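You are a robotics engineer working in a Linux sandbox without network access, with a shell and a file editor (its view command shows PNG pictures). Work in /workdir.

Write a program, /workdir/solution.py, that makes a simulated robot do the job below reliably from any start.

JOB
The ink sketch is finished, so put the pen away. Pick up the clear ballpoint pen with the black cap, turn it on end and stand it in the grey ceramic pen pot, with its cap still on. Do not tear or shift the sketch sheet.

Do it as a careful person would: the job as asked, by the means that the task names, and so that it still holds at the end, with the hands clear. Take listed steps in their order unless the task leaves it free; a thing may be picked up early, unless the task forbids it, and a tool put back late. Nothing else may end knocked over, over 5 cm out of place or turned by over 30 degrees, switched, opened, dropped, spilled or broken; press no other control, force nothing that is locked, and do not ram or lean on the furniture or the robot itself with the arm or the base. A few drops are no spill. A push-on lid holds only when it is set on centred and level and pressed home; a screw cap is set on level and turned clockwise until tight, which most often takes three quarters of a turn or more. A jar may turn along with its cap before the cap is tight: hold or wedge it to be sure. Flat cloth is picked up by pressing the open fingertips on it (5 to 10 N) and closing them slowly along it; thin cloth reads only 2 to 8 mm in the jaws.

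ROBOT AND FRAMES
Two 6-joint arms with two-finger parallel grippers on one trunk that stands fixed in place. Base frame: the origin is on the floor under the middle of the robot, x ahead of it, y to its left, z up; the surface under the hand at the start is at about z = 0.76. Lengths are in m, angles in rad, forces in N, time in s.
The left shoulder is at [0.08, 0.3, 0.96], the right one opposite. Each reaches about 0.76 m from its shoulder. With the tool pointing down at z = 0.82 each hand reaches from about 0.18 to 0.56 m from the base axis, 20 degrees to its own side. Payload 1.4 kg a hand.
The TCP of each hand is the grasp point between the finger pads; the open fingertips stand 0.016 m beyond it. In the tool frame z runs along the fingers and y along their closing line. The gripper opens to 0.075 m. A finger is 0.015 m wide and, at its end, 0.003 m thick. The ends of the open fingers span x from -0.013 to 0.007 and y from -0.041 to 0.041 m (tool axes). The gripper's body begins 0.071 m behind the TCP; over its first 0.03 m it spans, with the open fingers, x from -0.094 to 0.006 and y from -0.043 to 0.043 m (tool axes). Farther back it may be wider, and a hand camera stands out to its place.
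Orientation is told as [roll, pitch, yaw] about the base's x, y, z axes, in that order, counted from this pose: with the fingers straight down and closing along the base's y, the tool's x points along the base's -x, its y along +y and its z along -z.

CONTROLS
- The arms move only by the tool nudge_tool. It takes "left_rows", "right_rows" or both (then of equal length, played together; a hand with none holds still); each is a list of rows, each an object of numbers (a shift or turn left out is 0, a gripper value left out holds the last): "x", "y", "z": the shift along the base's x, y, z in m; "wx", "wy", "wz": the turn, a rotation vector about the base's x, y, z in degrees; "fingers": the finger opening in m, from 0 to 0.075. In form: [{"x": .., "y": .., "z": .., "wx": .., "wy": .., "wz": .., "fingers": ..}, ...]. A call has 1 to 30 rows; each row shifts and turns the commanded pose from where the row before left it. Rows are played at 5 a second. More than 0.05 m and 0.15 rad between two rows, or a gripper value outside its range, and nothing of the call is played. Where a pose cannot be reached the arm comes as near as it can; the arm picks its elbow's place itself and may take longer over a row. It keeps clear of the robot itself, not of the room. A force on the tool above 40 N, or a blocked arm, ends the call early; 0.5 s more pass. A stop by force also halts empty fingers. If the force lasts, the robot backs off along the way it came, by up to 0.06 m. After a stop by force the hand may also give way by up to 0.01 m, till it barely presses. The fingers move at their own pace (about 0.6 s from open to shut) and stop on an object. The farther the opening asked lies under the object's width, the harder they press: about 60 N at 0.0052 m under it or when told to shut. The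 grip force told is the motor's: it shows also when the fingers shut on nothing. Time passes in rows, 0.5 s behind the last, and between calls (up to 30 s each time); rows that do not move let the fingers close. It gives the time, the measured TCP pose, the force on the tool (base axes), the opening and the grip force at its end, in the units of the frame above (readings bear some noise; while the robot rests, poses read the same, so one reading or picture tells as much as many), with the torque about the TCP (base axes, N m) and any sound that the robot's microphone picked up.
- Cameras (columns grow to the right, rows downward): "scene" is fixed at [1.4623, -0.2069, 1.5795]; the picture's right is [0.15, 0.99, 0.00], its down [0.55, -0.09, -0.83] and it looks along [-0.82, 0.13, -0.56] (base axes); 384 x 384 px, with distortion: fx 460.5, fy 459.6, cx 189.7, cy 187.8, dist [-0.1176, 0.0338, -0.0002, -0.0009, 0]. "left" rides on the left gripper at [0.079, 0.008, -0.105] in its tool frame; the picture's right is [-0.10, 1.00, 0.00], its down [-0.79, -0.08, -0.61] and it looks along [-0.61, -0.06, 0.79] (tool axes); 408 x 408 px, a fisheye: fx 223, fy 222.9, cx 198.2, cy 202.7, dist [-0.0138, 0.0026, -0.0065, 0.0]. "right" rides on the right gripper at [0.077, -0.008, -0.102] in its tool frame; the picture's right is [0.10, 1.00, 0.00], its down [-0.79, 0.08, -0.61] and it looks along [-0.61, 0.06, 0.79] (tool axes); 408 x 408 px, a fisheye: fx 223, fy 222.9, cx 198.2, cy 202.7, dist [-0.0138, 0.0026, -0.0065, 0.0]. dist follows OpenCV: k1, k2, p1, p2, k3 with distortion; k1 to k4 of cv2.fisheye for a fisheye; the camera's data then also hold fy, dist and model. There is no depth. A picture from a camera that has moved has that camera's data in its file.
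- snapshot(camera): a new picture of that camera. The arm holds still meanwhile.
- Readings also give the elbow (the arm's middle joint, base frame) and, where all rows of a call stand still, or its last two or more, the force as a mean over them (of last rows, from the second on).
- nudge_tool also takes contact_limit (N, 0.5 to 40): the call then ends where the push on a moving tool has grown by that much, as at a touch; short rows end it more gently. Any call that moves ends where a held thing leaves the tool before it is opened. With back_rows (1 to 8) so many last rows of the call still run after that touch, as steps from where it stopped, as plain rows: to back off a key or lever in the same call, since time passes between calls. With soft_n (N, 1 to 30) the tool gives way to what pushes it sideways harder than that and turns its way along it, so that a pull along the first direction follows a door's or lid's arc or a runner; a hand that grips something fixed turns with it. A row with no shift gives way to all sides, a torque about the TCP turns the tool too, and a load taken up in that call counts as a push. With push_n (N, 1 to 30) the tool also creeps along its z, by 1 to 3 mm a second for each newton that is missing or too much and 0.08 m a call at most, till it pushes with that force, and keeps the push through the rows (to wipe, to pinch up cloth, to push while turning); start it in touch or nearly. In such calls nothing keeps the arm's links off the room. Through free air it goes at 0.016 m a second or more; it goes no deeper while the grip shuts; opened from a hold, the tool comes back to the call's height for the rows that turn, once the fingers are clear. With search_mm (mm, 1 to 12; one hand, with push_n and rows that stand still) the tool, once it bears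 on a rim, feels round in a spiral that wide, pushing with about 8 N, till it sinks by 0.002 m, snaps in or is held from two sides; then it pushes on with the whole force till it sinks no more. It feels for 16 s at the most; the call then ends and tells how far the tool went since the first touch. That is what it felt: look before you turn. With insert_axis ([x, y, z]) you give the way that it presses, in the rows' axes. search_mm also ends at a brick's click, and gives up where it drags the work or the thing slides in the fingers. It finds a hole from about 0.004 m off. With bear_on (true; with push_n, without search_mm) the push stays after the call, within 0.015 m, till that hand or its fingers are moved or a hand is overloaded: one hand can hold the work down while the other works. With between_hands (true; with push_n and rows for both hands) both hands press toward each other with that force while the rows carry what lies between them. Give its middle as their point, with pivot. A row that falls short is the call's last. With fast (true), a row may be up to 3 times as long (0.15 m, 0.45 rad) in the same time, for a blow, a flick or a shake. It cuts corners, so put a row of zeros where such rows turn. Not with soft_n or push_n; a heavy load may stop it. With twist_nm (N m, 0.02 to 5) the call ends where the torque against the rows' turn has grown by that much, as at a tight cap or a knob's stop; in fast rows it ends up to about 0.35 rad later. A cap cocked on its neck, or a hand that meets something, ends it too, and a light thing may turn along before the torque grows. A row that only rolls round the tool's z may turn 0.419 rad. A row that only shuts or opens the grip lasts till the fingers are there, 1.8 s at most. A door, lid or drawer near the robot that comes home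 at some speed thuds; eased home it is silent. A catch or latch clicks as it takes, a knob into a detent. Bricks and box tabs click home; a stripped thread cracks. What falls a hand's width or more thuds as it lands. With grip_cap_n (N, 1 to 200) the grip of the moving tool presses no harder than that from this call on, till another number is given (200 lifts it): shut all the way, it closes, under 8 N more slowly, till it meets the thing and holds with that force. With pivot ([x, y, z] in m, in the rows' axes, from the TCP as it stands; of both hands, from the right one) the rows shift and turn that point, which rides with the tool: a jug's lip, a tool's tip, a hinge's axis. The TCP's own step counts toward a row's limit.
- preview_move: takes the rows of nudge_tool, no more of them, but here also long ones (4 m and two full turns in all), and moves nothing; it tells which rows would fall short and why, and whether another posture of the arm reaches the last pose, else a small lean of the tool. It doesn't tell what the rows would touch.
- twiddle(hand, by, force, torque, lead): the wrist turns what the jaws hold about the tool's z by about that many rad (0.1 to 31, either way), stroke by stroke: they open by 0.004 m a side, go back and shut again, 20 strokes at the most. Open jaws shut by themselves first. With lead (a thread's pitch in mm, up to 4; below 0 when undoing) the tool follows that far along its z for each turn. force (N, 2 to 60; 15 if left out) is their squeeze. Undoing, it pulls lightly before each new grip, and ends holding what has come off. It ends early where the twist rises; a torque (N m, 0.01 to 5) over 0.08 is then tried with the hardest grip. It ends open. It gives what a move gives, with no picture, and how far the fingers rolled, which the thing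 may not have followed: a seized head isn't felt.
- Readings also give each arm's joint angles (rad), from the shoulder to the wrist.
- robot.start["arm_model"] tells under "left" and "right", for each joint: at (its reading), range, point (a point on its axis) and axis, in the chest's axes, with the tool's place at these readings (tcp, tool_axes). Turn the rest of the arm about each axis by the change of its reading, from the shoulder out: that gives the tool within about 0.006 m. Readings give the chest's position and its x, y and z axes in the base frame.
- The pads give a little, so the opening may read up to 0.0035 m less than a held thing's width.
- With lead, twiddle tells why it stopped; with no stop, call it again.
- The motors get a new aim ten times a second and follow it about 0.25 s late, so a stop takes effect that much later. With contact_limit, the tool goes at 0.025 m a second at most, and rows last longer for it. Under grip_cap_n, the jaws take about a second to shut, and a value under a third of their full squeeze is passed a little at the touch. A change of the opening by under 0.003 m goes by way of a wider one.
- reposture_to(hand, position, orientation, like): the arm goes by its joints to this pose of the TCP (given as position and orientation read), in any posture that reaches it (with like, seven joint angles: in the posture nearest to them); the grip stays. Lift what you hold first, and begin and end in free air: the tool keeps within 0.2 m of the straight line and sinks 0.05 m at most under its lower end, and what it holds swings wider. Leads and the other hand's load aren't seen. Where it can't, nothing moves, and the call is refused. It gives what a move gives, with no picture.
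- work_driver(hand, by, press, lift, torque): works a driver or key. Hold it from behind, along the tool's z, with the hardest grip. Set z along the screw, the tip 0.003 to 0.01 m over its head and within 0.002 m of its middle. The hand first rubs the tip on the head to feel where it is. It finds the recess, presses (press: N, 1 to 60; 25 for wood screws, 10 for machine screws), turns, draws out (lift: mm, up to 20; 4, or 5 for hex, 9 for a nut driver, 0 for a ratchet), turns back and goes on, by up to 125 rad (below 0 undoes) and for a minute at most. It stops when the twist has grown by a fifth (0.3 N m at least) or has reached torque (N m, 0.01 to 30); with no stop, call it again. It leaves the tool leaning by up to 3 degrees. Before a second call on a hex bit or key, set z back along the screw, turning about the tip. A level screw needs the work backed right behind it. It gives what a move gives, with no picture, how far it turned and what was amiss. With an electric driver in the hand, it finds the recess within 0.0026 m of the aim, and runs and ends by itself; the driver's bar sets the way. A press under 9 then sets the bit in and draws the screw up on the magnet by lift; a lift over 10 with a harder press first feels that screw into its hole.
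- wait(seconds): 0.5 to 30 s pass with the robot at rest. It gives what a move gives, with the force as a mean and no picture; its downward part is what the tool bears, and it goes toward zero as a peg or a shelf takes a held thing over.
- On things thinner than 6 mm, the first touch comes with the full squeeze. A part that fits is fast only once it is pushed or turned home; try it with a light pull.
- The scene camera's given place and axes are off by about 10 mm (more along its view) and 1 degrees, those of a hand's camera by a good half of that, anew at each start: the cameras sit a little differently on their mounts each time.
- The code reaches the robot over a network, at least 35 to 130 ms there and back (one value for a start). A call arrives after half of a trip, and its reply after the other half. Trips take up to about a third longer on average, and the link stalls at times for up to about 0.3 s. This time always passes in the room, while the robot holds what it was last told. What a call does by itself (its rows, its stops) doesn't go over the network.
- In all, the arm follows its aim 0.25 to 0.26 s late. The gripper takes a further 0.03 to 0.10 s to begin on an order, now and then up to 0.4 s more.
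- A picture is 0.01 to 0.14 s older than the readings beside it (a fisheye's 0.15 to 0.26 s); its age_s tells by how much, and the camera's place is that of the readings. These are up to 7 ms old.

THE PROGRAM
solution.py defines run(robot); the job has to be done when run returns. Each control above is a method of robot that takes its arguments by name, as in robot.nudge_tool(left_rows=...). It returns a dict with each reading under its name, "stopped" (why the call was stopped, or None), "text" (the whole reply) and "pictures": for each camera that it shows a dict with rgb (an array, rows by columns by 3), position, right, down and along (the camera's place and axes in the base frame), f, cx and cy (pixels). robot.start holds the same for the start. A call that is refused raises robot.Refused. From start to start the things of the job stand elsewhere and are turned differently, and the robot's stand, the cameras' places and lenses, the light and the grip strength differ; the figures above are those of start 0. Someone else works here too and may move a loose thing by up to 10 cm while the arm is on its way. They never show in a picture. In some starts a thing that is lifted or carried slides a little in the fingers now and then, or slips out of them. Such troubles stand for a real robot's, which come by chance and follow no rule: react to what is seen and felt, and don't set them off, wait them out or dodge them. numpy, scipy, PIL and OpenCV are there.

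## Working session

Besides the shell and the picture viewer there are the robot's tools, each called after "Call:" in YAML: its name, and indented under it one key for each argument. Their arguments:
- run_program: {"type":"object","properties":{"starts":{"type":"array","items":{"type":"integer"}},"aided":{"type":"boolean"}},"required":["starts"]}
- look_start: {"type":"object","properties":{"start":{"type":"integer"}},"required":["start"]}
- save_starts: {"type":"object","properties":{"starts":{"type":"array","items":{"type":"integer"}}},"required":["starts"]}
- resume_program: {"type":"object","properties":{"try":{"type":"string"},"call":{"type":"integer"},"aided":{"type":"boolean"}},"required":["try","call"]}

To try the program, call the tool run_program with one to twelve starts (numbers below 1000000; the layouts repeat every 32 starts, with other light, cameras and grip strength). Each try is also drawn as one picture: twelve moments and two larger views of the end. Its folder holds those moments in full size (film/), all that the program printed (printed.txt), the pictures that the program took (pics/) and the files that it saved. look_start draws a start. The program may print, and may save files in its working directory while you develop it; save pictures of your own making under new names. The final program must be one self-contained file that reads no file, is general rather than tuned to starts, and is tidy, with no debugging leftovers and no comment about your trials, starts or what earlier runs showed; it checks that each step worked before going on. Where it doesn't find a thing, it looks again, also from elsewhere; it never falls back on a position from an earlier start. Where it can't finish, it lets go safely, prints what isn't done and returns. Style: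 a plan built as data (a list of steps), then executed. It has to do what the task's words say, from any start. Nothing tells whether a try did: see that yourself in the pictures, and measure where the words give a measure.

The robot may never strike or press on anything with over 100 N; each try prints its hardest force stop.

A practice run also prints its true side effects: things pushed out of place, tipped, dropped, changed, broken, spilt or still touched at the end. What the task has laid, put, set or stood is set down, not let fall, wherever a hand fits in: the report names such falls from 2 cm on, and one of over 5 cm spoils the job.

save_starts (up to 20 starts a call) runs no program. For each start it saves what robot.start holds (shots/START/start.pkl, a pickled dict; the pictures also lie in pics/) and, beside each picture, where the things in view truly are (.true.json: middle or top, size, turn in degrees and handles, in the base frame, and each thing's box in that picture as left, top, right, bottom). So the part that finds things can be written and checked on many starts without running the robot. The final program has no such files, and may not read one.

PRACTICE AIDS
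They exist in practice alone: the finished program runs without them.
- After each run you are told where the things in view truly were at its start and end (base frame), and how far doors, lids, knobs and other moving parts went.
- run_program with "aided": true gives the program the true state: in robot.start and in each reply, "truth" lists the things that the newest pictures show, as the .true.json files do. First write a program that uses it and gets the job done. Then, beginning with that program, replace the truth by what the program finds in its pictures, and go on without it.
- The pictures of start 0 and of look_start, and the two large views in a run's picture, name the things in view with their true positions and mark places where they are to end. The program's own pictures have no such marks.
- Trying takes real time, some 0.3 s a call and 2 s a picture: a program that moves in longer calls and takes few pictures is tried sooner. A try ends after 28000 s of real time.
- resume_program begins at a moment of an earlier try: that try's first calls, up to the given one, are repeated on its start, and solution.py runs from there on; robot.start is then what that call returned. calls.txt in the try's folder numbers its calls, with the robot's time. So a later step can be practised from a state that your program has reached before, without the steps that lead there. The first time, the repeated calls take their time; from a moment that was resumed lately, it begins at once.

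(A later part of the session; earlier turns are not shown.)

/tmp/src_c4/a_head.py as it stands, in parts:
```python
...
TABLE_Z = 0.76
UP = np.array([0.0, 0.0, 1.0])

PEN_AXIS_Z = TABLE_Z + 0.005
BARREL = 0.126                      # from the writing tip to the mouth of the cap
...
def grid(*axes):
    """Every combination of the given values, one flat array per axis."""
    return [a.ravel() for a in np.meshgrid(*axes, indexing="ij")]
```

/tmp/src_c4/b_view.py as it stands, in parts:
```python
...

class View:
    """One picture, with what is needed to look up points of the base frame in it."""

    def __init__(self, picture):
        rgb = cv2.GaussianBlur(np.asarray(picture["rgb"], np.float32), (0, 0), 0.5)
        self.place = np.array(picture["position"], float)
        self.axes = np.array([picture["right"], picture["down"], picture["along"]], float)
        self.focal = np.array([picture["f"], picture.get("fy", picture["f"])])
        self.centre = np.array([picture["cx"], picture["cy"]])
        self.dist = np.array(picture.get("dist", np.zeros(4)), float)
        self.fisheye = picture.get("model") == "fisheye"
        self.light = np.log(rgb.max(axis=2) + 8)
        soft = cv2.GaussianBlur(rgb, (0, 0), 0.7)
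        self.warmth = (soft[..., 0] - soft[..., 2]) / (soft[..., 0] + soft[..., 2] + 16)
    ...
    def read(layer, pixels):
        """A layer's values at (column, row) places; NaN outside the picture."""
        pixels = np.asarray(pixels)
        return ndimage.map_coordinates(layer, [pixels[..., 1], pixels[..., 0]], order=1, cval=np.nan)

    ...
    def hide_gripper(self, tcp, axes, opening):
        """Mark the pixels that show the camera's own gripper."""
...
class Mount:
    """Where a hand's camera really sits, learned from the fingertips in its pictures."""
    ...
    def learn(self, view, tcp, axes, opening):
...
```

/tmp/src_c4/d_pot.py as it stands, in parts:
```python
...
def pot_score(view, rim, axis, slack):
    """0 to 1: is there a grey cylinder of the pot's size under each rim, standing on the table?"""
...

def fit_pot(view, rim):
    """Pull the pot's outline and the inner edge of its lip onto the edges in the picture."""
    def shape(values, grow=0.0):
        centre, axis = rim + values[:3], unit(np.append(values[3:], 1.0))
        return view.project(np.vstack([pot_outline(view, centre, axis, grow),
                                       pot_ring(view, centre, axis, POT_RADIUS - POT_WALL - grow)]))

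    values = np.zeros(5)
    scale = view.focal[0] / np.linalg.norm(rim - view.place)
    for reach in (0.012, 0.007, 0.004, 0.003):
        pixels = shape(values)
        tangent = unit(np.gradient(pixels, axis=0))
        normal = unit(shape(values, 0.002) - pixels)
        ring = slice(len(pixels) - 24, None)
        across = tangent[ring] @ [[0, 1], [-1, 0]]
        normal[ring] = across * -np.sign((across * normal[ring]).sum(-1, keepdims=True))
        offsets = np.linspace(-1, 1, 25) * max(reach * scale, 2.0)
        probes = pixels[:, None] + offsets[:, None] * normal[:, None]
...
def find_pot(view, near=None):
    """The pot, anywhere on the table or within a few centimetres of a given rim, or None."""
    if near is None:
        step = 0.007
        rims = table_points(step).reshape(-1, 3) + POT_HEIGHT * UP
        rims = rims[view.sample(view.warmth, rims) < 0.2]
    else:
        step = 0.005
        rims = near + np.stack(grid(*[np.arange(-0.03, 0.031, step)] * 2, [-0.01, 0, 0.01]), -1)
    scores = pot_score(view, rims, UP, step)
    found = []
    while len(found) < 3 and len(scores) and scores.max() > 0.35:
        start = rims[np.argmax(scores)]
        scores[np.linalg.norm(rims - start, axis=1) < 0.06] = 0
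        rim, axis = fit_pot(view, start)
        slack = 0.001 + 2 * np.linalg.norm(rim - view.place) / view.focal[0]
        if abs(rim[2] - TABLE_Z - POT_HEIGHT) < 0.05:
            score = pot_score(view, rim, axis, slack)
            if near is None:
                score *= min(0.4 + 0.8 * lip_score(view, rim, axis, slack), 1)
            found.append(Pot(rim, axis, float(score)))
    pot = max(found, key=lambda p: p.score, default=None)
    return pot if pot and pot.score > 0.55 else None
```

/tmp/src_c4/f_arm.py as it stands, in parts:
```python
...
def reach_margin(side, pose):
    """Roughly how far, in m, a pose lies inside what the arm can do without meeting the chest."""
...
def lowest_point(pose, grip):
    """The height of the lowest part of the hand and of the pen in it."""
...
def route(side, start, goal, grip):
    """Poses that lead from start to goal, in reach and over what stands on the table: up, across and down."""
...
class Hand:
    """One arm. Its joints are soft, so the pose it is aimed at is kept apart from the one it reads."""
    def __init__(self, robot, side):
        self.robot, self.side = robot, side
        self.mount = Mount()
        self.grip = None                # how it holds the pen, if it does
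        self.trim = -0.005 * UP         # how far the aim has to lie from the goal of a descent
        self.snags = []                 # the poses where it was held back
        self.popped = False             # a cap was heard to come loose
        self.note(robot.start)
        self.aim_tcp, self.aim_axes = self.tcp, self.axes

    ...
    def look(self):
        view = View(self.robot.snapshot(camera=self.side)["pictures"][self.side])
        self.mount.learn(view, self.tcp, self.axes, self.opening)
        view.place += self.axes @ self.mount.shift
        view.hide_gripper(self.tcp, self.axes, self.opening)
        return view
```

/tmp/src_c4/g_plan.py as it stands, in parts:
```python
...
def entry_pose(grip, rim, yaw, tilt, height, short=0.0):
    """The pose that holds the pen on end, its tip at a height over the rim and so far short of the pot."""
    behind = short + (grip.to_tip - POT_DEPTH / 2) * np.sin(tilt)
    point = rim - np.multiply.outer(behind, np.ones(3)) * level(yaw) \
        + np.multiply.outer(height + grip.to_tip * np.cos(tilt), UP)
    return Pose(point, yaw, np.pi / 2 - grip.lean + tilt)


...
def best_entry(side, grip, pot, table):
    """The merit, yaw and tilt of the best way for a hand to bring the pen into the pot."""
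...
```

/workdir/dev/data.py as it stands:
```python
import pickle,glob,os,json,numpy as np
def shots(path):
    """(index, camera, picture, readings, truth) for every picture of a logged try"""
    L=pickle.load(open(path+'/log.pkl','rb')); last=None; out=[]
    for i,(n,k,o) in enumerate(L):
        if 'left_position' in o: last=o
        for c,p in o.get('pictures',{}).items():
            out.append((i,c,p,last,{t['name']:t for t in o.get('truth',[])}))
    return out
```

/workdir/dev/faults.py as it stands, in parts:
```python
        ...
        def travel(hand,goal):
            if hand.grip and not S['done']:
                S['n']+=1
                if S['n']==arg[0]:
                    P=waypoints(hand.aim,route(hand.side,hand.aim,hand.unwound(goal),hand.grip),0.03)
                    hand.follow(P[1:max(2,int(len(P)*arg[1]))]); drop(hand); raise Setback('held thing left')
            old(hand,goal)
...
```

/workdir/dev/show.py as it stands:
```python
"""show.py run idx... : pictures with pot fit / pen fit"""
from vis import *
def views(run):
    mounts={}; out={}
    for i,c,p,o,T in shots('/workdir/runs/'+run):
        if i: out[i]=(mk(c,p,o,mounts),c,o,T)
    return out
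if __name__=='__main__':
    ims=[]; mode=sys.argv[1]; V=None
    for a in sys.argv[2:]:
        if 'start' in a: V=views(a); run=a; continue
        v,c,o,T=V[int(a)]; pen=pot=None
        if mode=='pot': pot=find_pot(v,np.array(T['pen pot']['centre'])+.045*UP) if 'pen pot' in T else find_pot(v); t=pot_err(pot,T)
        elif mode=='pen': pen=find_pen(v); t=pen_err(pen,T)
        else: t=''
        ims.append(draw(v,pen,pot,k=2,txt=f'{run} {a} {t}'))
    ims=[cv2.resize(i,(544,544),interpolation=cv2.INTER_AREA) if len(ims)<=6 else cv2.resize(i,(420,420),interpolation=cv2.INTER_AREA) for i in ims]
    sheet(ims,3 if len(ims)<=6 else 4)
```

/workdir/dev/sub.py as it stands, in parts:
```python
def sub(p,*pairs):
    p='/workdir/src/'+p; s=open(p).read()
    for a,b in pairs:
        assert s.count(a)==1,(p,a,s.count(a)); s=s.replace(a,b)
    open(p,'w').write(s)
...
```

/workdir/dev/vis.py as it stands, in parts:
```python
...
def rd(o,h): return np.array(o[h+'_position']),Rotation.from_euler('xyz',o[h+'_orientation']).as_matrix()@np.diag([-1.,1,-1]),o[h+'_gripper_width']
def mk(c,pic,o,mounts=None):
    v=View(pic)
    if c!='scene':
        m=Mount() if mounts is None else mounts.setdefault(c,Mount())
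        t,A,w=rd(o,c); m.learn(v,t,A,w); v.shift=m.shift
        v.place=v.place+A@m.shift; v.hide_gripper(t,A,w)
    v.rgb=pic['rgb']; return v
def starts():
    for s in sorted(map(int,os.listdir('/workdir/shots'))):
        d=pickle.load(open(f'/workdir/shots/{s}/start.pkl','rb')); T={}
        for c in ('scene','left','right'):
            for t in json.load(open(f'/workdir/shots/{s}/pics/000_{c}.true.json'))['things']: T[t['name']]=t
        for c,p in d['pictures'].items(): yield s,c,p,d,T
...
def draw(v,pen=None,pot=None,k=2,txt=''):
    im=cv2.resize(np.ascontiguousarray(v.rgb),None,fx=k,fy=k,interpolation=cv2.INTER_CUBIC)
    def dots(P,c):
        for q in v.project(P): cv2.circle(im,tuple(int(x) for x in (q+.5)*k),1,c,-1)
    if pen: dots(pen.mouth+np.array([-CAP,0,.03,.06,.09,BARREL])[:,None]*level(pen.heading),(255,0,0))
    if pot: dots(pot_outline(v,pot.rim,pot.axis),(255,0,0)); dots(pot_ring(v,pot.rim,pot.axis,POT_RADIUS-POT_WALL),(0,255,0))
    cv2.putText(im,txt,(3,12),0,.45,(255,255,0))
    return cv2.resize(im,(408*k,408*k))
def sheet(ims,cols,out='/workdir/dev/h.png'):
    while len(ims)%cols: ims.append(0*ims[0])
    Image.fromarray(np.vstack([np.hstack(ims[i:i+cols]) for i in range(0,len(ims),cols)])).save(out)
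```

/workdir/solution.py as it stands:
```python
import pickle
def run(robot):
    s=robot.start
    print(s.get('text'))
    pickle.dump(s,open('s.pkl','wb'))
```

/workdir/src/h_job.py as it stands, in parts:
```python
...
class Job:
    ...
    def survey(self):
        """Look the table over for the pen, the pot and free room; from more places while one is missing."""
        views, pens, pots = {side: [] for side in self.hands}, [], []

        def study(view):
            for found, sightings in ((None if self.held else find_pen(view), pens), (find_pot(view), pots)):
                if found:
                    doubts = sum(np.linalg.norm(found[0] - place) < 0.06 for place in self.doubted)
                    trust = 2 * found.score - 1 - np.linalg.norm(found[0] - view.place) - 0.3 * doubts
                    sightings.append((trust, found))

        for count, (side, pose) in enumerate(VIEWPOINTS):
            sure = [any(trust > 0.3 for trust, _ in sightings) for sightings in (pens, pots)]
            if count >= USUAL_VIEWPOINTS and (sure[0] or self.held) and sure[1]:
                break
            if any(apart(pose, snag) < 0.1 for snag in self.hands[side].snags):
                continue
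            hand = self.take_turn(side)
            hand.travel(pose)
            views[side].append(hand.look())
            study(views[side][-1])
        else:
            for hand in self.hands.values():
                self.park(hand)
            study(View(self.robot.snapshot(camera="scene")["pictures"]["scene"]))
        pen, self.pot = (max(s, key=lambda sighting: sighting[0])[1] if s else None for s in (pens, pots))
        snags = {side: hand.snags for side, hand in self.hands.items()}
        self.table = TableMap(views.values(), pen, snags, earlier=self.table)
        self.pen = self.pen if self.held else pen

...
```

```bash
cd /workdir/dev; cat > t_r2.py <<'E'
from vis import *
def P(x,y,z,a,b): return Pose(np.array([x,y,z]),np.radians(a),np.radians(b))
g=STANDING_GRIPS[0]
class Tb:
    snags={'left':[],'right':[]}
    headroom=staticmethod(lambda p: np.ones(p.shape[:-1]))
pot=Pot(np.array([.51,-.233,.85]),UP,1)
sc,yaw,tilt=best_entry('left',g,pot,Tb); print(sc,np.degrees([yaw,tilt]))
b=entry_pose(g,pot.rim,yaw,tilt,RIM_GAP+.015,STAND_OFF); print(b,reach_margin('left',b)); b=b._replace(pitch=np.radians(55)); print(reach_margin('left',b))
a=P(.509,.027,.82,80,-20)
side='left'; gr=g
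r=route(side,a,b,gr)
print(reach_margin(side,a))
for p,q in zip([a]+r,r):
    s=np.linspace(0,1,20); Q=Pose(p.point+s[:,None]*(q.point-p.point),p.yaw+s*(q.yaw-p.yaw),p.pitch+s*(q.pitch-p.pitch))
    print('   ',q.point.round(3),np.degrees([q.yaw,q.pitch]).round(),'margin %.3f low %.3f'%(reach_margin(side,Q).min(),lowest_point(Q,gr).min()))
E
python t_r2.py; cd ..; cat src/*.py > solution.py; cat >> solution.py <<'E'
def run(robot):
    h=Hand(robot,'left'); h.grip=STANDING_GRIPS[0]
    print(h.pose)
    class Tb:
        snags={'left':[],'right':[]}
        headroom=staticmethod(lambda p: np.ones(p.shape[:-1]))
    pot=Pot(np.array([.51,-.233,.85]),UP,1)
    sc,yaw,tilt=best_entry('left',h.grip,pot,Tb)
    b=entry_pose(h.grip,pot.rim,yaw,tilt,RIM_GAP+.015,STAND_OFF)._replace(pitch=np.radians(55))
    f=robot.nudge_tool
    class R:
        def nudge_tool(s,**k):
            print('PREVIEW',robot.preview_move(**{a:b for a,b in k.items() if 'rows' in a})['text'][:900])
            o=f(**k); print('ROWS',len(k['left_rows']),[x for x in o['text'].split('\n') if not x.startswith('right') and 'chest' not in x]); return o
    h.robot=R()
    try: h.travel(b)
    except Setback as e: print(e)
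E
```

```text
-2.92677949422701 [-49.8263   0.    ]
Pose(point=array([ 0.4648, -0.1795,  0.975 ]), yaw=np.float64(-0.8696337630618154), pitch=np.float64(1.2217304763960306)) 0.1051352735940278
0.04726225136646017
0.03563448260655483
    [0.509 0.027 0.872] [ 80. -18.] margin 0.022 low 0.814
    [0.386 0.002 1.013] [-58.  92.] margin -0.020 low 0.857
    [ 0.465 -0.18   0.996] [-50.  57.] margin 0.049 low 0.902
    [ 0.465 -0.18   0.975] [-50.  55.] margin 0.047 low 0.882
```

Call:
resume_program:
  try: "026_start958636"
  call: 162

```text
start 958636: the program ran to its end; ended at 250 s after 4 calls; force stops 0; side effects: pen is still touched; picture: runs/031_start958636/film.png
truly, at the start (base frame, m): ballpoint pen middle [0.462, 0.141, 0.765], turned -51.0 degrees; pen pot middle [0.51, -0.233, 0.805], turned 53.0 degrees; model stand middle [0.469, 0.639, 0.43], turned 0.0 degrees; curtain ring middle [0.435, 0.435, 0.839], slid to 0.0 (shut 0.0, open -0.226); curtain ring middle [0.355, 0.435, 0.839], slid to 0.0 (shut 0.0, open -0.15); pen cap middle [0.434, 0.207, 0.766], turned -50.0 degrees; block magnet middle [0.41, 0.19, 0.763], turned 3.0 degrees; curtain ring middle [0.295, 0.435, 0.839], slid to -0.0 (shut 0.0, open -0.094); curtain ring middle [0.253, 0.435, 0.839], slid to -0.0 (shut 0.0, open -0.056); block magnet middle [0.414, -0.137, 0.763], turned 24.0 degrees; wing nut middle [0.283, -0.12, 0.816], turned 0.0 degrees; washer middle [0.283, -0.12, 0.804], turned 0.0 degrees; washer middle [0.283, -0.12, 0.802], turned 0.0 degrees; hex lock nut middle [0.283, -0.12, 0.797], turned 0.0 degrees; curtain ring middle [0.596, 0.435, 0.839], slid to 0.0 (shut 0.0, open -0.379); push pin middle [0.645, 0.197, 0.773], turned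 0.0 degrees
truly, at the end (base frame, m): ballpoint pen middle [0.462, -0.177, 0.95], turned 128.0 degrees; pen pot middle [0.51, -0.233, 0.805], turned 53.0 degrees; model stand middle [0.469, 0.639, 0.43], turned 0.0 degrees; pen cap middle [0.474, -0.193, 1.019], turned 128.0 degrees; block magnet middle [0.414, -0.137, 0.763], turned 24.0 degrees; wing nut middle [0.283, -0.12, 0.816], turned 0.0 degrees; washer middle [0.283, -0.12, 0.804], turned 0.0 degrees; washer middle [0.283, -0.12, 0.802], turned 0.0 degrees; push pin middle [0.646, -0.145, 0.773], turned 0.0 degrees; block magnet middle [0.408, 0.031, 0.763], turned 76.0 degrees; sketch sheet middle [0.525, 0.025, 0.76], its own corners [[0.411, -0.15, 0.76], [0.65, -0.15, 0.76], [0.65, 0.2, 0.76], [0.4, 0.2, 0.76]], 100% lying open; eraser middle [0.805, -0.1, 0.766], turned 70.0 degrees; block magnet middle [0.41, 0.189, 0.763], turned 3.0 degrees; push pin middle [0.793, 0.031, 0.769], turned -110.0 degrees
truly, parts that move: curtain ring slides from 0 (shut) to -226 (open) mm: 0 at the start, 0 to 0 on the way, 0 at the end; curtain ring slides from 0 (shut) to -150 (open) mm: 0 at the start, 0 to 0 on the way, 0 at the end; curtain ring slides from 0 (shut) to -94 (open) mm: -0 at the start, -0 to -0 on the way, -0 at the end; curtain ring slides from 0 (shut) to -56 (open) mm: -0 at the start, -0 to -0 on the way, -0 at the end; curtain ring slides from 0 (shut) to -379 (open) mm: 0 at the start, 0 to 0 on the way, 0 at the end
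Pose(point=array([0.50431115, 0.02870747, 0.80122694]), yaw=np.float64(1.3924494703226928), pitch=np.float64(-0.34918915605802275))
PREVIEW every row is in reach
ROWS 30 ['time: 246.5', 'left_position: [0.2712, -0.0151, 1.0275]', 'left_orientation: [0.002, -1.224, -0.463]', 'left_force: [-1.6, 2.5, -1.9]', 'left_moment: [0.0, -0.06, 0.06]', 'left_gripper_width: 0.0065', 'left_grip_force: 43.7', 'left_joint angles: [1.246, -0.251, 0.0, 2.288, 0.007, 2.299, 0.328]', 'left_elbow: [0.0449, 0.3428, 1.2161]', "left joints allow a turn about the tool's z of: [2.443, -1.745]"]
PREVIEW every row is in reach
ROWS 11 ['time: 249.5', 'left_position: [0.463, -0.1712, 0.9847]', 'left_orientation: [-0.019, -0.939, -0.871]', 'left_force: [1.6, -2.2, 0.8]', 'left_moment: [0.04, 0.07, 0.09]', 'left_gripper_width: 0.0065', 'left_grip_force: 44.4', 'left_joint angles: [0.855, 0.75, 0.0, 1.023, 0.429, 1.539, -0.009]', 'left_elbow: [0.191, 0.149, 1.1531]', "left joints allow a turn about the tool's z of: [2.094, -2.094]"]
```

```bash
cd /workdir/dev; cat ../runs/026_start776168/printed.txt; ls ../runs/026_start776168/pics | grep png | tr '\n' ' '; cat ../runs/026_start776168/pics/004_right.json; grep -n "pot seen" ../runs/027_start776168/notes.txt; cat > raw.py <<'E'
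"""views from the pics folder of a try without a log"""
from vis import *
def raw_views(run,ref='027_start776168'):
    o=pickle.load(open(f'/workdir/runs/{ref}/log.pkl','rb'))[0][2]; rel={}
    for c in('left','right'):
        t,A,w=rd(o,c); p=o['pictures'][c]; C=np.array([p['right'],p['down'],p['along']]).T
        rel[c]=(C.T@A,C.T@(t-p['position']))
    out={}; mounts={}
    for f in sorted(glob.glob(f'/workdir/runs/{run}/pics/*.json')):
        i,c=os.path.basename(f)[:-5].split('_'); i=int(i)
        if i==0 or c=='scene': continue
        p=json.load(open(f)); p['rgb']=np.array(Image.open(f[:-4]+'png').convert('RGB'))
        C=np.array([p['right'],p['down'],p['along']]).T; A=C@rel[c][0]; t=C@rel[c][1]+p['position']
        out[i]=(c,p,t,A)
    return out
E
python - <<'E'
from raw import *
V=raw_views('026_start776168')
L=pickle.load(open('/workdir/runs/027_start776168/log.pkl','rb'))
pot=[t for n,k,o in L for t in o.get('truth',[]) if t['name']=='pen pot'][0]['centre']; print(pot)
m=Mount(); ims=[]
for i,(c,p,t,A) in V.items():
    if c!='right': continue
    pitch=np.degrees(np.arccos(-A[2,2])); w=0.075 if i<10 else 0.0065 if pitch>45 else 0.034
    v=View(p); v.rgb=p['rgb']
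    if i<10: m.learn(v,t,A,w)
    v.place+=A@m.shift; v.hide_gripper(t,A,w)
    if pitch>45 or i<10:
        a=find_pot(v,np.array(pot)+.045*UP); b=find_pot(v)
        print(i,round(pitch),(t+PINCH*A[:,2]).round(3),a and (a.rim.round(3),round(a.score,2)),b and (b.rim.round(3),round(b.score,2)))
        if i>10: ims.append(cv2.resize(draw(v,None,a,txt=str(i)),(480,480),interpolation=cv2.INTER_AREA))
sheet(ims[:6],3)
E
```

```text
pick: left hand
lay: left hand
pick: right hand
stand: right hand
setback: the pot is not where it was seen
stand: right hand
confirm: right hand
park: right hand
the pen stands in the pot
000_left.png 000_right.png 000_scene.png 004_right.png 006_right.png 010_left.png 013_left.png 017_left.png 022_left.png 027_left.png 044_left.png 053_left.png 058_left.png 082_left.png 088_right.png 093_right.png 097_right.png 111_right.png 119_right.png 124_right.png 128_right.png 151_right.png 156_right.png 159_right.png 181_right.png 209_right.png {"position": [0.252, -0.2591, 1.1042], "right": [-0.0845, 0.9951, -0.0507], "down": [0.3521, 0.0774, 0.9328], "along": [0.9322, 0.0609, -0.3569], "f": 223.0, "cx": 198.2, "cy": 202.7, "fy": 222.9, "dist": [-0.0138, 0.0026, -0.0065, 0.0], "model": "fisheye", "age_s": 0.22}22:[106]   pot seen (array([ 0.658, -0.228,  0.85 ]), 1.0)
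23:[109]   pot seen (array([ 0.659, -0.23 ,  0.849]), 0.85)
24:[130]   pot seen (array([ 0.658, -0.228,  0.849]), 0.8)
[0.653, -0.222, 0.805]
4 31 [ 0.38  -0.251  1.046] (array([ 0.652, -0.22 ,  0.846]), 1.0) (array([ 0.652, -0.22 ,  0.846]), 1.0)
6 12 [ 0.339 -0.122  1.031] (array([ 0.664, -0.207,  0.854]), 1.0) (array([ 0.664, -0.207,  0.854]), 1.0)
124 55 [ 0.582 -0.232  0.976] (array([ 0.657, -0.228,  0.849]), 1.0) (array([ 0.657, -0.228,  0.849]), 1.0)
128 70 [ 0.589 -0.237  0.939] (array([ 0.659, -0.23 ,  0.847]), 0.85) (array([ 0.659, -0.23 ,  0.847]), 0.85)
151 70 [ 0.654 -0.231  0.912] (array([ 0.658, -0.228,  0.848]), 0.8) (array([ 0.658, -0.228,  0.848]), 0.8)
156 54 [ 0.589 -0.239  0.965] (array([ 0.657, -0.228,  0.849]), 0.97) (array([ 0.657, -0.228,  0.849]), 0.96)
159 70 [ 0.588 -0.237  0.939] (array([ 0.659, -0.227,  0.847]), 0.83) (array([ 0.659, -0.227,  0.847]), 0.83)
181 70 [ 0.654 -0.227  0.912] (array([ 0.658, -0.226,  0.848]), 0.8) (array([ 0.656, -0.226,  0.85 ]), 0.76)
209 70 [ 0.551 -0.239  0.925] (array([ 0.658, -0.226,  0.845]), 0.94) (array([ 0.658, -0.226,  0.845]), 0.94)
```

View /workdir/dev/h.png

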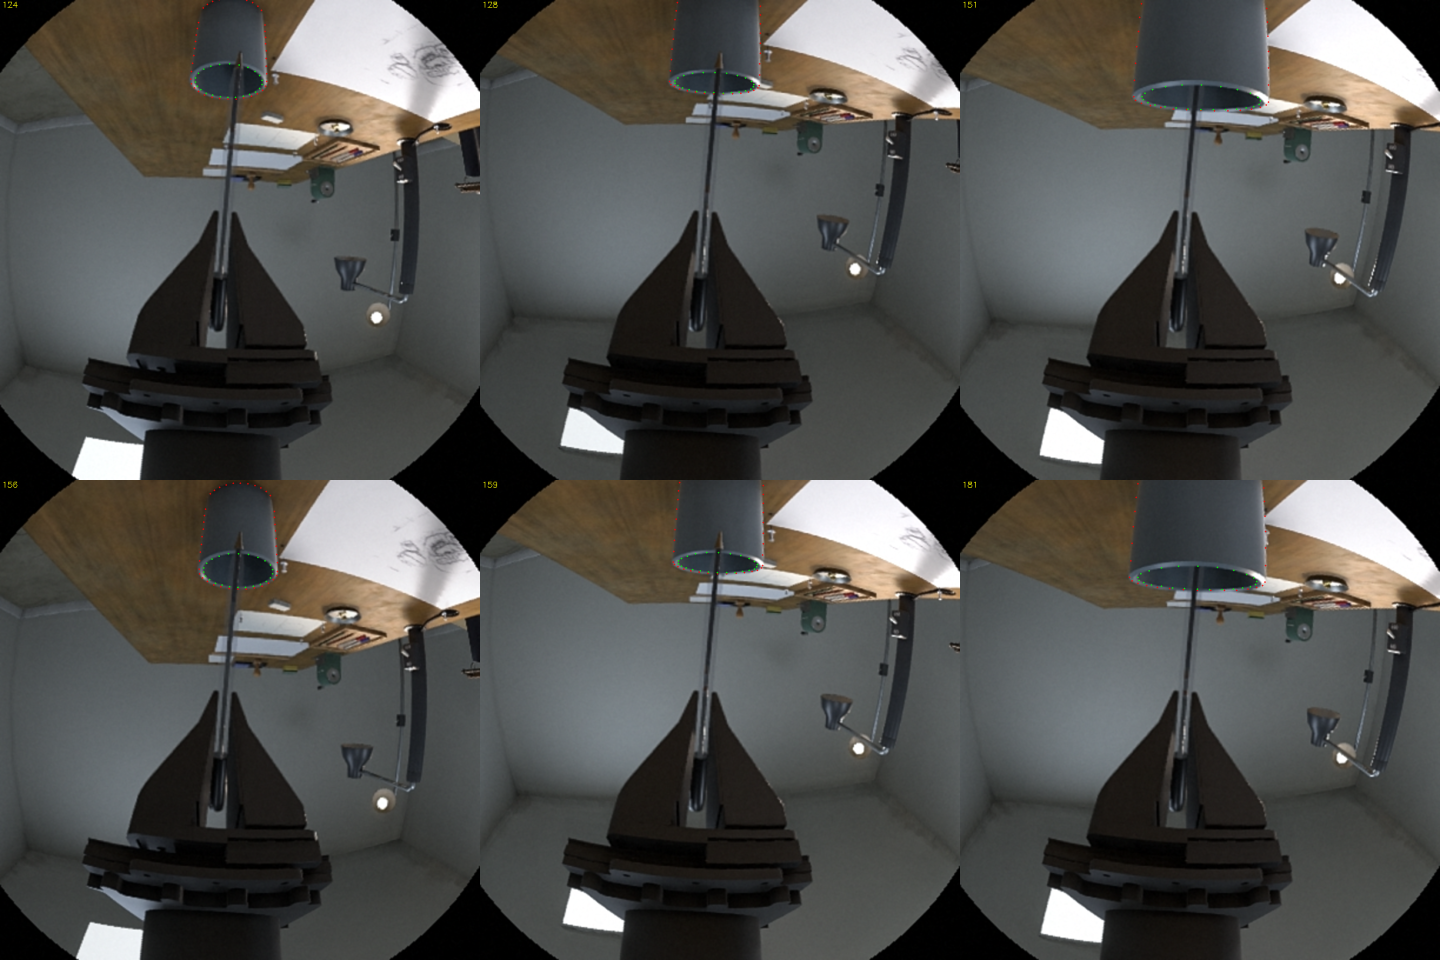

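```bash
cd /workdir/dev; cat > t_sens.py <<'E'
from raw import *
V=raw_views('026_start776168')
m=Mount(); rng=np.random.default_rng(0)
for i,(c,p,t,A) in V.items():
    if c!='right': continue
    pitch=np.degrees(np.arccos(-A[2,2])); w=0.075 if i<10 else 0.0065 if pitch>45 else 0.034
    v=View(p); v.rgb=p['rgb']
    m.learn(v,t,A,w)
    v.place+=A@m.shift; v.hide_gripper(t,A,w)
    if i in(128,151,181):
        R=[]
        for k in range(12):
            near=np.array([.659,-.23,.847])+rng.normal(size=3)*.002
            a=find_pot(v,near); R.append(round(a.score,2) if a else None)
            if not a:
                rims = near + np.stack(grid(*[np.arange(-0.03, 0.031, .005)] * 2, [-0.01, 0, 0.01]), -1); s=pot_score(v,rims,UP,.005); st=rims[s.argmax()]
                rim,ax=fit_pot(v,st); print('  start',st,s.max(),'fit',rim,ax,pot_score(v,rim,ax,0.001 + 2 * np.linalg.norm(rim - v.place) / v.focal[0]))
        print(i,m.shift,R)
E
python t_sens.py
```

```text
128 [-0.0029  0.0054  0.0034] [0.85, 0.85, 0.85, 0.85, 0.85, 0.85, 0.85, 0.85, 0.85, 0.85, 0.85, 0.85]
  start [ 0.6634 -0.2321  0.8509] 0.84984742300851 fit [ 0.6545 -0.2278  0.8523] [-0.1102  0.0401  0.9931] 0.4322474103440285
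  start [ 0.6726 -0.2274  0.8477] 0.8253525379725866 fit [ 0.7155 -0.1998  0.8507] [0.0986 0.1213 0.9877] 0.3633379977969228
  start [ 0.6664 -0.2242  0.8479] 0.8277201952253069 fit [ 0.6546 -0.2277  0.8522] [-0.1087  0.0419  0.9932] 0.42629714057242135
  start [ 0.6722 -0.2274  0.8483] 0.8389470172750538 fit [ 0.6547 -0.2277  0.852 ] [-0.1083  0.0431  0.9932] 0.4317454775465963
  start [ 0.6646 -0.2249  0.8484] 0.8391938345772879 fit [ 0.6546 -0.2277  0.8522] [-0.1101  0.0412  0.9931] 0.4279391464041722
151 [-0.0029  0.0054  0.0034] [0.79, 0.8, 0.8, None, None, 0.8, None, 0.79, 0.78, 0.8, None, None]
181 [-0.0029  0.0054  0.0034] [0.8, 0.8, 0.8, 0.66, 0.8, 0.8, 0.8, 0.8, 0.65, 0.8, 0.8, 0.8]
```

```bash
cd /workdir/dev; cat sub.py; cat > t_sens2.py <<'E'
"""near pot fits in the views of the stand step: failures and scatter"""
from show import *
from multiprocessing import Pool
import re
def one(run):
    notes=open(f'/workdir/runs/{run}/notes.txt').read()
    seen=[(int(i),np.array([float(x) for x in r.split(',')])) for i,r in re.findall(r'\[(\d+)\]\s+pot seen \(array\(\[(.*?)\]\)',notes)]
    if len(seen)<3: return []
    V=views(run); rng=np.random.default_rng(0); out=[]
    for (i0,r0),(i,r) in zip(seen,seen[1:]):
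        if i not in V or np.linalg.norm(r-r0)>0.02: continue
        v,c,o,T=V[i]; F=[find_pot(v,r0+rng.normal(size=3)*.002) for k in range(5)]
        ok=[f for f in F if f]; d=np.linalg.norm(r-v.place)
        out.append((run,i,round(d,2),5-len(ok),round(min([f.score for f in ok],default=0),2),round(1e3*max([np.linalg.norm(f.rim-r) for f in ok],default=0),1),round(1e3*max([np.linalg.norm(f.rim-r0) for f in ok],default=0),1)))
    return out
if __name__=='__main__':
    runs=[f.split('/')[-2] for pat in sys.argv[1:] for f in sorted(glob.glob(f'/workdir/runs/{pat}*/log.pkl'))]
    R=[x for o in Pool(2).map(one,runs) for x in o]
    print(len(R),'fails',sum(x[3] for x in R),[x[:4] for x in R if x[3]])
    print('low',[(x[0],x[1],x[4]) for x in sorted(R,key=lambda x:x[4])[:6]]); print('off',[(x[0],x[1],float(x[5]),float(x[6])) for x in sorted(R,key=lambda x:-x[6])[:8]])
E
time python t_sens2.py 015 016 017 018 022 023 027
```

```text
def sub(p,*pairs):
    p='/workdir/src/'+p; s=open(p).read()
    for a,b in pairs:
        assert s.count(a)==1,(p,a,s.count(a)); s=s.replace(a,b)
    open(p,'w').write(s)
def between(p,a,b,new):
    p='/workdir/src/'+p; s=open(p).read(); i=s.index(a); j=s.index(b,i); open(p,'w').write(s[:i]+new+s[j:])
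116 fails 2 [('027_start776168', 130, np.float64(0.14), 2)]
low [('022_start160165', 132, 0.61), ('015_start20052', 132, 0.68), ('017_start20', 147, 0.7), ('022_start7', 245, 0.7), ('015_start20', 134, 0.71), ('016_start20', 113, 0.71)]
off [('017_start13', 128, 4.8, 16.7), ('022_start7', 105, 5.0, 12.1), ('018_start64269', 121, 4.5, 11.8), ('022_start7', 225, 2.4, 11.3), ('015_start5', 114, 0.5, 11.2), ('017_start16', 120, 0.9, 10.6), ('016_start5', 116, 0.7, 10.5), ('017_start20', 126, 4.6, 10.5)]
real	0m55.773s
user	1m34.492s
sys	0m9.774s
```

```bash
cd /workdir/dev; cat > t_cast3.py <<'E'
from vis import *
def est(pic):
    soft=cv2.GaussianBlur(np.asarray(pic['rgb'],np.float32),(0,0),1.5)
    r=np.log((soft[...,0]+1)/(soft[...,2]+1)); m=(r>0.35)&(soft[...,0]>60)
    return np.median(r[m]) if m.any() else np.nan, m.mean()
seen=set(); rows=[]
for f in sorted(glob.glob('/workdir/runs/0[12]*/log.pkl')):
    r=f.split('/')[-2]
    if int(r[:3])<12 or int(r[:3])>27 or r[9:] in seen: continue
    seen.add(r[9:]); S=shots(os.path.dirname(f))
    for c in('right','left','scene'):
        X=np.array([est(s[2]) for s in S if s[1]==c]); rows.append((r[9:],c,X))
np.set_printoptions(precision=2)
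for c in('right','left'):
    R=[x for x in rows if x[1]==c]
    d=np.array([[x[2][k,0]-x[2][1:3,0].mean() for k in range(3)] for x in R]); print(c,'first three vs survey mean: min',d.min(0),'max',d.max(0))
    D=[(np.nanmax(np.abs(x[2][:,0]-x[2][1:3,0].mean())),x[0],x[2][:,0],x[2][:,1]) for x in R]
    for x in sorted(D,key=lambda x:-x[0])[:5]: print('  ',x[1],x[2][:16],x[3][:6])
    print('  level',np.percentile([x[2][1:3,0].mean() for x in R],[0,10,50,90,100]))
print('scene',np.percentile([x[2][0,0] for x in rows if x[1]=='scene'],[0,10,50,90,100]))
for x in rows:
    if x[0] in('5','20','20052','160165') and x[1]=='left': print(x[0],x[2][:8,0],x[2][:4,1])
E
python t_cast3.py
```

```text
right first three vs survey mean: min [-0.03 -0.02 -0.01] max [0.03 0.01 0.02]
   64000 [0.78 0.77 0.78 0.86 0.87 0.87 0.87 0.87 0.87 0.67 0.62 0.6  0.64 0.64] [0.42 0.25 0.3  0.26 0.29 0.3 ]
   64102 [0.78 0.78 0.79 0.88 0.87 0.87 0.89 0.87 0.88 0.69 0.63 0.61 0.69 0.68] [0.35 0.28 0.28 0.3  0.36 0.38]
   4004 [0.8  0.81 0.81 0.85 0.86 0.87 0.86 0.87 0.86 0.74 0.72 0.72 0.71 0.64] [0.44 0.27 0.32 0.27 0.28 0.3 ]
   1033 [0.84 0.81 0.82 0.89 0.9  0.91 0.89 0.89 0.9  0.76 0.74 0.76 0.72 0.64] [0.45 0.28 0.28 0.27 0.31 0.33]
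   64136 [0.77 0.75 0.74 0.9  0.9  0.91 0.9  0.9  0.91 0.7  0.65 0.63 0.64 0.68] [0.34 0.28 0.29 0.32 0.38 0.4 ]
  level [0.51 0.67 0.76 0.82 0.84]
left first three vs survey mean: min [-0.04 -0.01 -0.09] max [0.05 0.09 0.01]
   14 [0.6  0.74 0.55 0.85 0.8  0.92 0.93 0.93 0.94 0.94 0.93 0.93 0.91] [0.38 0.33 0.35 0.28 0.36 0.35]
   5002 [0.76 0.75 0.73 0.81 0.79 0.78 0.79 0.8  0.79 0.8  0.84 0.82 0.79 0.81 0.8  0.8 ] [0.21 0.21 0.17 0.3  0.35 0.38]
   20052 [0.76 0.73 0.74 0.76 0.76 0.76 0.77 0.76 0.76 0.79 0.77 0.8  0.82 0.81 0.83 0.82] [0.28 0.25 0.27 0.33 0.39 0.4 ]
   160020 [0.9  0.87 0.84 0.85 0.86 0.87 0.87 0.88 0.85 0.91 0.89 0.92 0.93 0.93 0.93 0.92] [0.3  0.26 0.29 0.35 0.4  0.41]
   3011 [0.76 0.75 0.72 0.78 0.79 0.8  0.81 0.81 0.8  0.78 0.76] [0.19 0.2  0.17 0.35 0.37 0.39]
  level [0.65 0.71 0.79 0.86 0.95]
scene [0.68 0.72 0.79 0.89 0.91]
20 [0.81 0.79 0.78 0.8  0.8  0.82 0.81 0.82] [0.29 0.25 0.29 0.35]
20052 [0.76 0.73 0.74 0.76 0.76 0.76 0.77 0.76] [0.28 0.25 0.27 0.33]
5 [0.82 0.81 0.77 0.78 0.8  0.8  0.8  0.8 ] [0.28 0.24 0.29 0.32]
160165 [0.78 0.74 0.75 0.77 0.78 0.77 0.77 0.76] [0.3  0.24 0.29 0.33]
```

```bash
cd /workdir/dev; cat > t_cast4.py <<'E'
from vis import *
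def est(pic):
    soft=cv2.GaussianBlur(np.asarray(pic['rgb'],np.float32),(0,0),1.5)
    r=np.log((soft[...,0]+1)/(soft[...,2]+1)); m=(r>0.35)&(soft[...,0]>60)
    return np.percentile(r[m],[50,70,80,90])
def paper(S):
    out=[]
    for s in S:
        soft=cv2.GaussianBlur(np.asarray(s[2]['rgb'],np.float32),(0,0),1.5); r=np.log((soft[...,0]+1)/(soft[...,2]+1))
        m=(soft.min(2)>140)&(soft.max(2)<240)&(r<0.35); out+=list(r[m])
    return np.median(out) if len(out)>300 else np.nan
seen=set(); rows=[]
for f in sorted(glob.glob('/workdir/runs/0[12]*/log.pkl')):
    r=f.split('/')[-2]
    if int(r[:3])<12 or int(r[:3])>27 or r[9:] in seen: continue
    seen.add(r[9:]); S=shots(os.path.dirname(f))
    for c in('right','left'):
        s=[s for s in S if s[1]==c]; rows.append((r[9:],c,est(s[0][2]),est(s[1][2]),paper(s[:8])))
np.set_printoptions(precision=3)
for c in('right','left'):
  for k in(2,3):
    R=[x for x in rows if x[1]==c and np.isfinite(x[4])]; D=np.array([x[k]-x[4] for x in R]); print(c,k,len(R),'median',np.median(D,0),'sd',D.std(0),'min',D.min(0),'max',D.max(0),[R[i][0] for i in np.argsort(D[:,1])[:3]])
print(np.median([x[2] for x in rows],0),np.median([x[3] for x in rows],0))
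A=[]
for s,c,p,d,T in starts(): A.append((c,est(p)[2],s))
for c in('left','right','scene'): a=sorted((round(float(x[1]),2),x[2]) for x in A if x[0]==c); print(c,a[:4],a[len(a)//2],a[-4:])
E
python t_cast4.py
```

```text
right 2 40 median [0.715 0.749 0.77  0.804] sd [0.035 0.031 0.029 0.027] min [0.602 0.644 0.674 0.721] max [0.768 0.8   0.823 0.859] ['5', '160020', '160165']
right 3 40 median [0.703 0.741 0.767 0.807] sd [0.027 0.026 0.027 0.028] min [0.632 0.665 0.684 0.719] max [0.769 0.8   0.82  0.854] ['5', '160020', '776168']
left 2 40 median [0.773 0.812 0.837 0.867] sd [0.067 0.04  0.039 0.04 ] min [0.414 0.696 0.728 0.765] max [0.855 0.894 0.915 0.969] ['11', '14', '64269']
left 3 40 median [0.763 0.797 0.82  0.848] sd [0.047 0.037 0.037 0.037] min [0.55  0.702 0.725 0.753] max [0.82  0.859 0.88  0.904] ['3', '14', '11']
[0.778 0.816 0.838 0.874] [0.768 0.812 0.836 0.868]
left [(0.74, 128000), (0.74, 128198), (0.76, 128099), (0.77, 96165)] (0.87, 96000) [(0.95, 160495), (0.96, 128297), (0.96, 160020), (1.04, 96363)]
right [(0.7, 96132), (0.7, 128363), (0.71, 160165), (0.72, 96165)] (0.83, 10) [(0.94, 96396), (0.94, 160132), (0.94, 160627), (0.95, 128033)]
scene [(0.7, 128000), (0.74, 128330), (0.74, 160231), (0.76, 128495)] (0.86, 160396) [(0.96, 16), (0.98, 12), (0.98, 14), (0.98, 128528)]
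```

```bash
cd /workdir/dev; python - <<'E'
from sub import *
sub('b_view.py',('''class View:
    """One picture, with what is needed to look up points of the base frame in it."""

    def __init__(self, picture):
        rgb = cv2.GaussianBlur(np.asarray(picture["rgb"], np.float32), (0, 0), 0.5)
''','''def colour_gains(picture):
    """The gains that undo a camera's colour cast, from a picture that shows much of the table's wood."""
    soft = cv2.GaussianBlur(np.asarray(picture["rgb"], np.float32), (0, 0), 1.5)
    redness = np.log((soft[..., 0] + 1) / (soft[..., 2] + 1))
    wood = (redness > 0.35) & (soft[..., 0] > 60)
    cast = np.clip(np.percentile(redness[wood], 80) - WOOD_REDNESS, -0.35, 0.25) if wood.mean() > 0.05 else 0.0
    return np.exp([-cast / 2, 0, cast / 2])


class View:
    """One picture, with what is needed to look up points of the base frame in it."""

    def __init__(self, picture, gains):
        rgb = cv2.GaussianBlur(np.asarray(picture["rgb"] * gains, np.float32), (0, 0), 0.5)
'''))
sub('a_head.py',('''UP = np.array([0.0, 0.0, 1.0])
''','''UP = np.array([0.0, 0.0, 1.0])
WOOD_REDNESS = 0.85                 # the logarithm of red over blue, where the table top does not shine
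'''))
sub('f_arm.py',('''        self.mount = Mount()
''','''        self.mount = Mount()
        self.gains = colour_gains(robot.start["pictures"][side])
'''),('["pictures"][self.side])','["pictures"][self.side], self.gains)'))
sub('h_job.py',('''            study(View(self.robot.snapshot(camera="scene")["pictures"]["scene"]))
''','''            picture = self.robot.snapshot(camera="scene")["pictures"]["scene"]
            study(View(picture, colour_gains(picture)))
'''))
sub('d_pot.py',('''    found = []
    while len(found) < 3 and len(scores) and scores.max() > 0.35:
        start = rims[np.argmax(scores)]
        scores[np.linalg.norm(rims - start, axis=1) < 0.06] = 0
''','''    starts = [] if near is None else [near]
    while len(starts) < 4 and len(scores) and scores.max() > 0.35:
        starts.append(rims[np.argmax(scores)])
        scores[np.linalg.norm(rims - starts[-1], axis=1) < 0.06] = 0
    found = []
    for start in starts:
'''))
s=open('vis.py').read()
s=s.replace('''    v=View(pic)
''','''    g=colour_gains(pic) if mounts is None or c=='scene' else mounts.setdefault('g'+c,colour_gains(pic))
    v=View(pic,g if not os.environ.get('NOG') else np.ones(3))
''')
open('vis.py','w').write(s)
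s=open('show.py').read()
s=s.replace("        if i: out[i]=","        if not i: mounts['g'+c]=colour_gains(p)\n        if i: out[i]=")
open('show.py','w').write(s)
E
sed -i 's/v=View(p);/v=View(p,np.ones(3));/' t_sens.py; python t_sens.py; python t_map.py 027_start958636 018_start64307 016_start4004; (time python t_sens2.py 015 016 017 018 022 023 027) 2>&1 | head -4
```

```text
128 [-0.0029  0.0054  0.0034] [0.85, 0.85, 0.85, 0.85, 0.85, 0.85, 0.85, 0.85, 0.85, 0.85, 0.85, 0.85]
  start [ 0.6726 -0.2274  0.8477] 0.8253525379725866 fit [ 0.7155 -0.1998  0.8507] [0.0986 0.1213 0.9877] 0.3633379977969228
  start [ 0.6646 -0.2249  0.8484] 0.8391938345772879 fit [ 0.6546 -0.2277  0.8522] [-0.1101  0.0412  0.9931] 0.4279391464041722
151 [-0.0029  0.0054  0.0034] [0.8, 0.8, 0.8, 0.8, None, 0.8, 0.8, 0.79, 0.8, 0.81, 0.8, None]
181 [-0.0029  0.0054  0.0034] [0.8, 0.8, 0.8, 0.8, 0.8, 0.8, 0.8, 0.8, 0.77, 0.8, 0.8, 0.8]
027_start958636 [('l', 0.09, False, 20), ('r', 0.09, True, 20)] (array([0.32 , 0.024]), -70, 'clear 0.043', 'reach', [0.1, 0.053])
018_start64307 [('l', 0.09, False, 20), ('r', 0.09, True, 20)] (array([0.304, 0.04 ]), -70, 'clear 0.032', 'reach', [0.084, 0.048])
016_start4004 [('l', 0.09, False, 20), ('r', 0.09, True, 20)] (array([0.32 , 0.024]), -70, 'clear 0.042', 'reach', [0.1, 0.053])
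116 fails 0 []
low [('022_start160165', 132, 0.62), ('015_start20052', 132, 0.68), ('017_start20', 147, 0.7), ('022_start7', 245, 0.7), ('015_start20', 134, 0.71), ('016_start20', 113, 0.71)]
off [('017_start13', 128, 5.0, 16.9), ('018_start64269', 121, 3.7, 11.8), ('022_start7', 105, 4.6, 11.7), ('017_start7', 163, 5.3, 11.5), ('018_start64269', 101, 7.6, 11.3), ('015_start5', 114, 0.4, 11.0), ('022_start7', 225, 0.4, 10.9), ('016_start5', 116, 0.8, 10.6)]
```

View /workdir/dev/h.png

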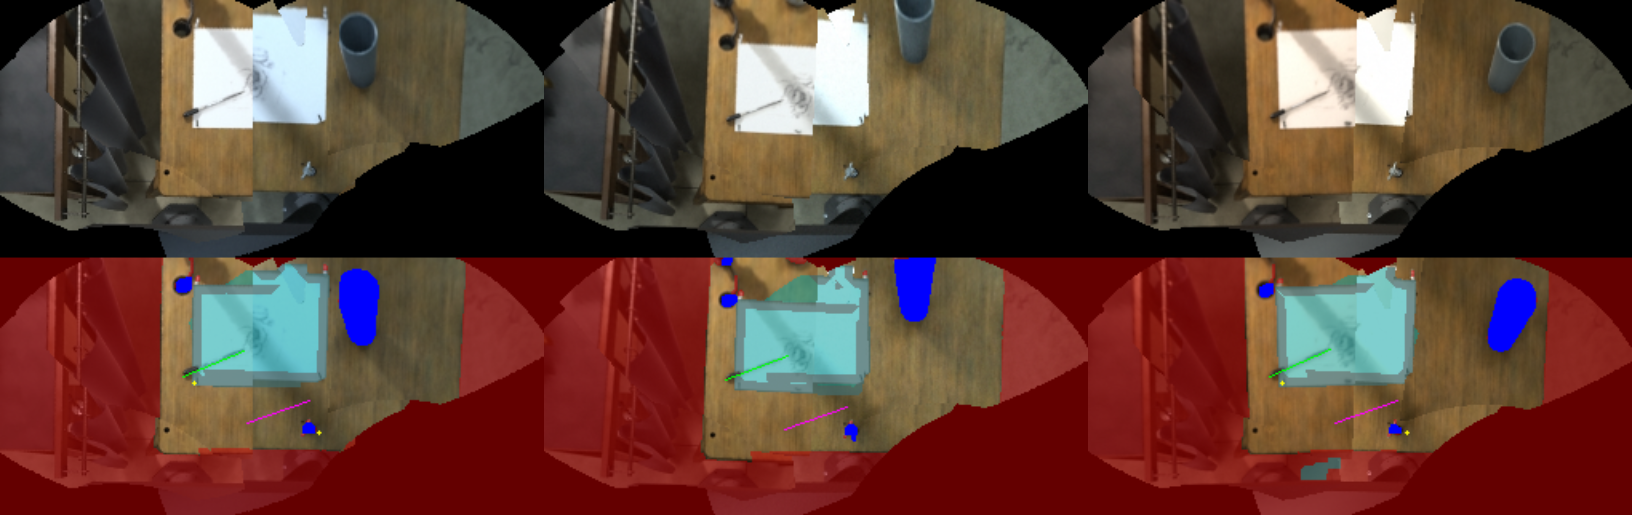

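```bash
cd /workdir/dev; cat > t_sens3.py <<'E'
from raw import *
V=raw_views('026_start776168')
m=Mount(); ims=[]
for i,(c,p,t,A) in V.items():
    if c!='right': continue
    pitch=np.degrees(np.arccos(-A[2,2])); w=0.075 if i<10 else 0.0065 if pitch>45 else 0.034
    v=View(p,np.ones(3)); v.rgb=p['rgb']
    m.learn(v,t,A,w)
    v.place+=A@m.shift; v.hide_gripper(t,A,w)
    if i==151:
        for st in ([0.6646,-0.2249,0.8484],[.659,-.23,.847]):
            rim,ax=fit_pot(v,np.array(st)); print(rim,ax)
            ims.append(draw(v,None,Pot(rim,ax,1),k=4)[:480,440:1160])
sheet(ims,2)
E
python t_sens3.py
```

```text
[ 0.6545 -0.2277  0.8522] [-0.1106  0.041   0.993 ]
[ 0.6545 -0.2277  0.8522] [-0.1103  0.0419  0.993 ]
```

View /workdir/dev/h.png

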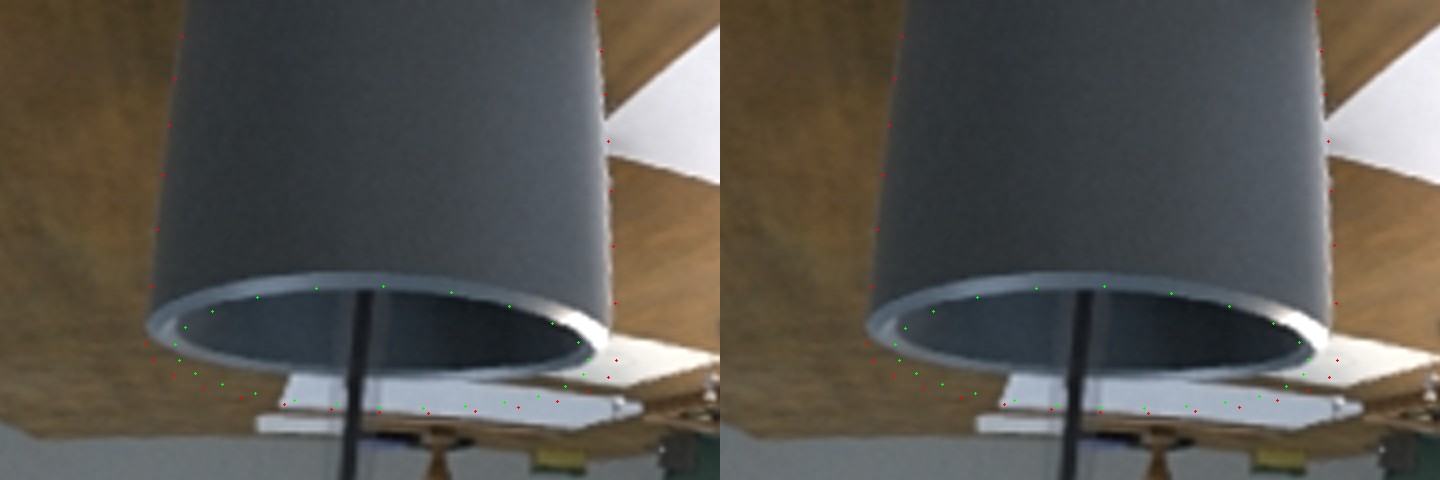

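```bash
cd /workdir/dev; python - <<'E'
from sub import *
sub('d_pot.py',('def fit_pot(view, rim):','def fit_pot(view, rim, doubt):'),
('for reach in (0.012, 0.007, 0.004, 0.003):','for reach in np.minimum([0.012, 0.007, 0.004, 0.003], doubt):'),
('rim, axis = fit_pot(view, start)','rim, axis = fit_pot(view, start, 0.005 if start is near else 0.012)'))
E
sed -i 's/fit_pot(v,st)/fit_pot(v,st,.012)/; s/range(12)/range(30)/' t_sens.py; python t_sens.py; python t_sens2.py 015 016 017 018 022 023 027
```

```text
128 [-0.0029  0.0054  0.0034] [0.85, 0.85, 0.85, 0.85, 0.85, 0.85, 0.85, 0.85, 0.85, 0.85, 0.85, 0.85, 0.85, 0.85, 0.85, 0.85, 0.85, 0.85, 0.85, 0.85, 0.85, 0.85, 0.85, 0.85, 0.85, 0.85, 0.85, 0.85, 0.85, 0.85]
151 [-0.0029  0.0054  0.0034] [0.8, 0.8, 0.8, 0.8, 0.8, 0.8, 0.8, 0.8, 0.8, 0.79, 0.8, 0.78, 0.8, 0.8, 0.8, 0.8, 0.8, 0.8, 0.8, 0.8, 0.8, 0.8, 0.8, 0.8, 0.8, 0.8, 0.8, 0.79, 0.8, 0.8]
181 [-0.0029  0.0054  0.0034] [0.8, 0.8, 0.8, 0.8, 0.8, 0.8, 0.8, 0.81, 0.8, 0.81, 0.8, 0.82, 0.8, 0.8, 0.8, 0.8, 0.8, 0.8, 0.8, 0.8, 0.82, 0.8, 0.8, 0.8, 0.8, 0.8, 0.8, 0.8, 0.8, 0.8]
116 fails 0 []
low [('022_start160165', 132, 0.62), ('015_start20052', 132, 0.68), ('017_start20', 147, 0.7), ('022_start7', 245, 0.7), ('015_start20', 134, 0.71), ('016_start20', 113, 0.71)]
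off [('017_start13', 128, 5.1, 16.9), ('018_start64269', 121, 0.8, 12.0), ('017_start7', 163, 5.6, 11.7), ('018_start64269', 101, 7.6, 11.3), ('015_start5', 114, 0.5, 11.1), ('022_start7', 105, 3.8, 11.1), ('022_start7', 225, 0.4, 10.9), ('016_start5', 116, 0.7, 10.7)]
```

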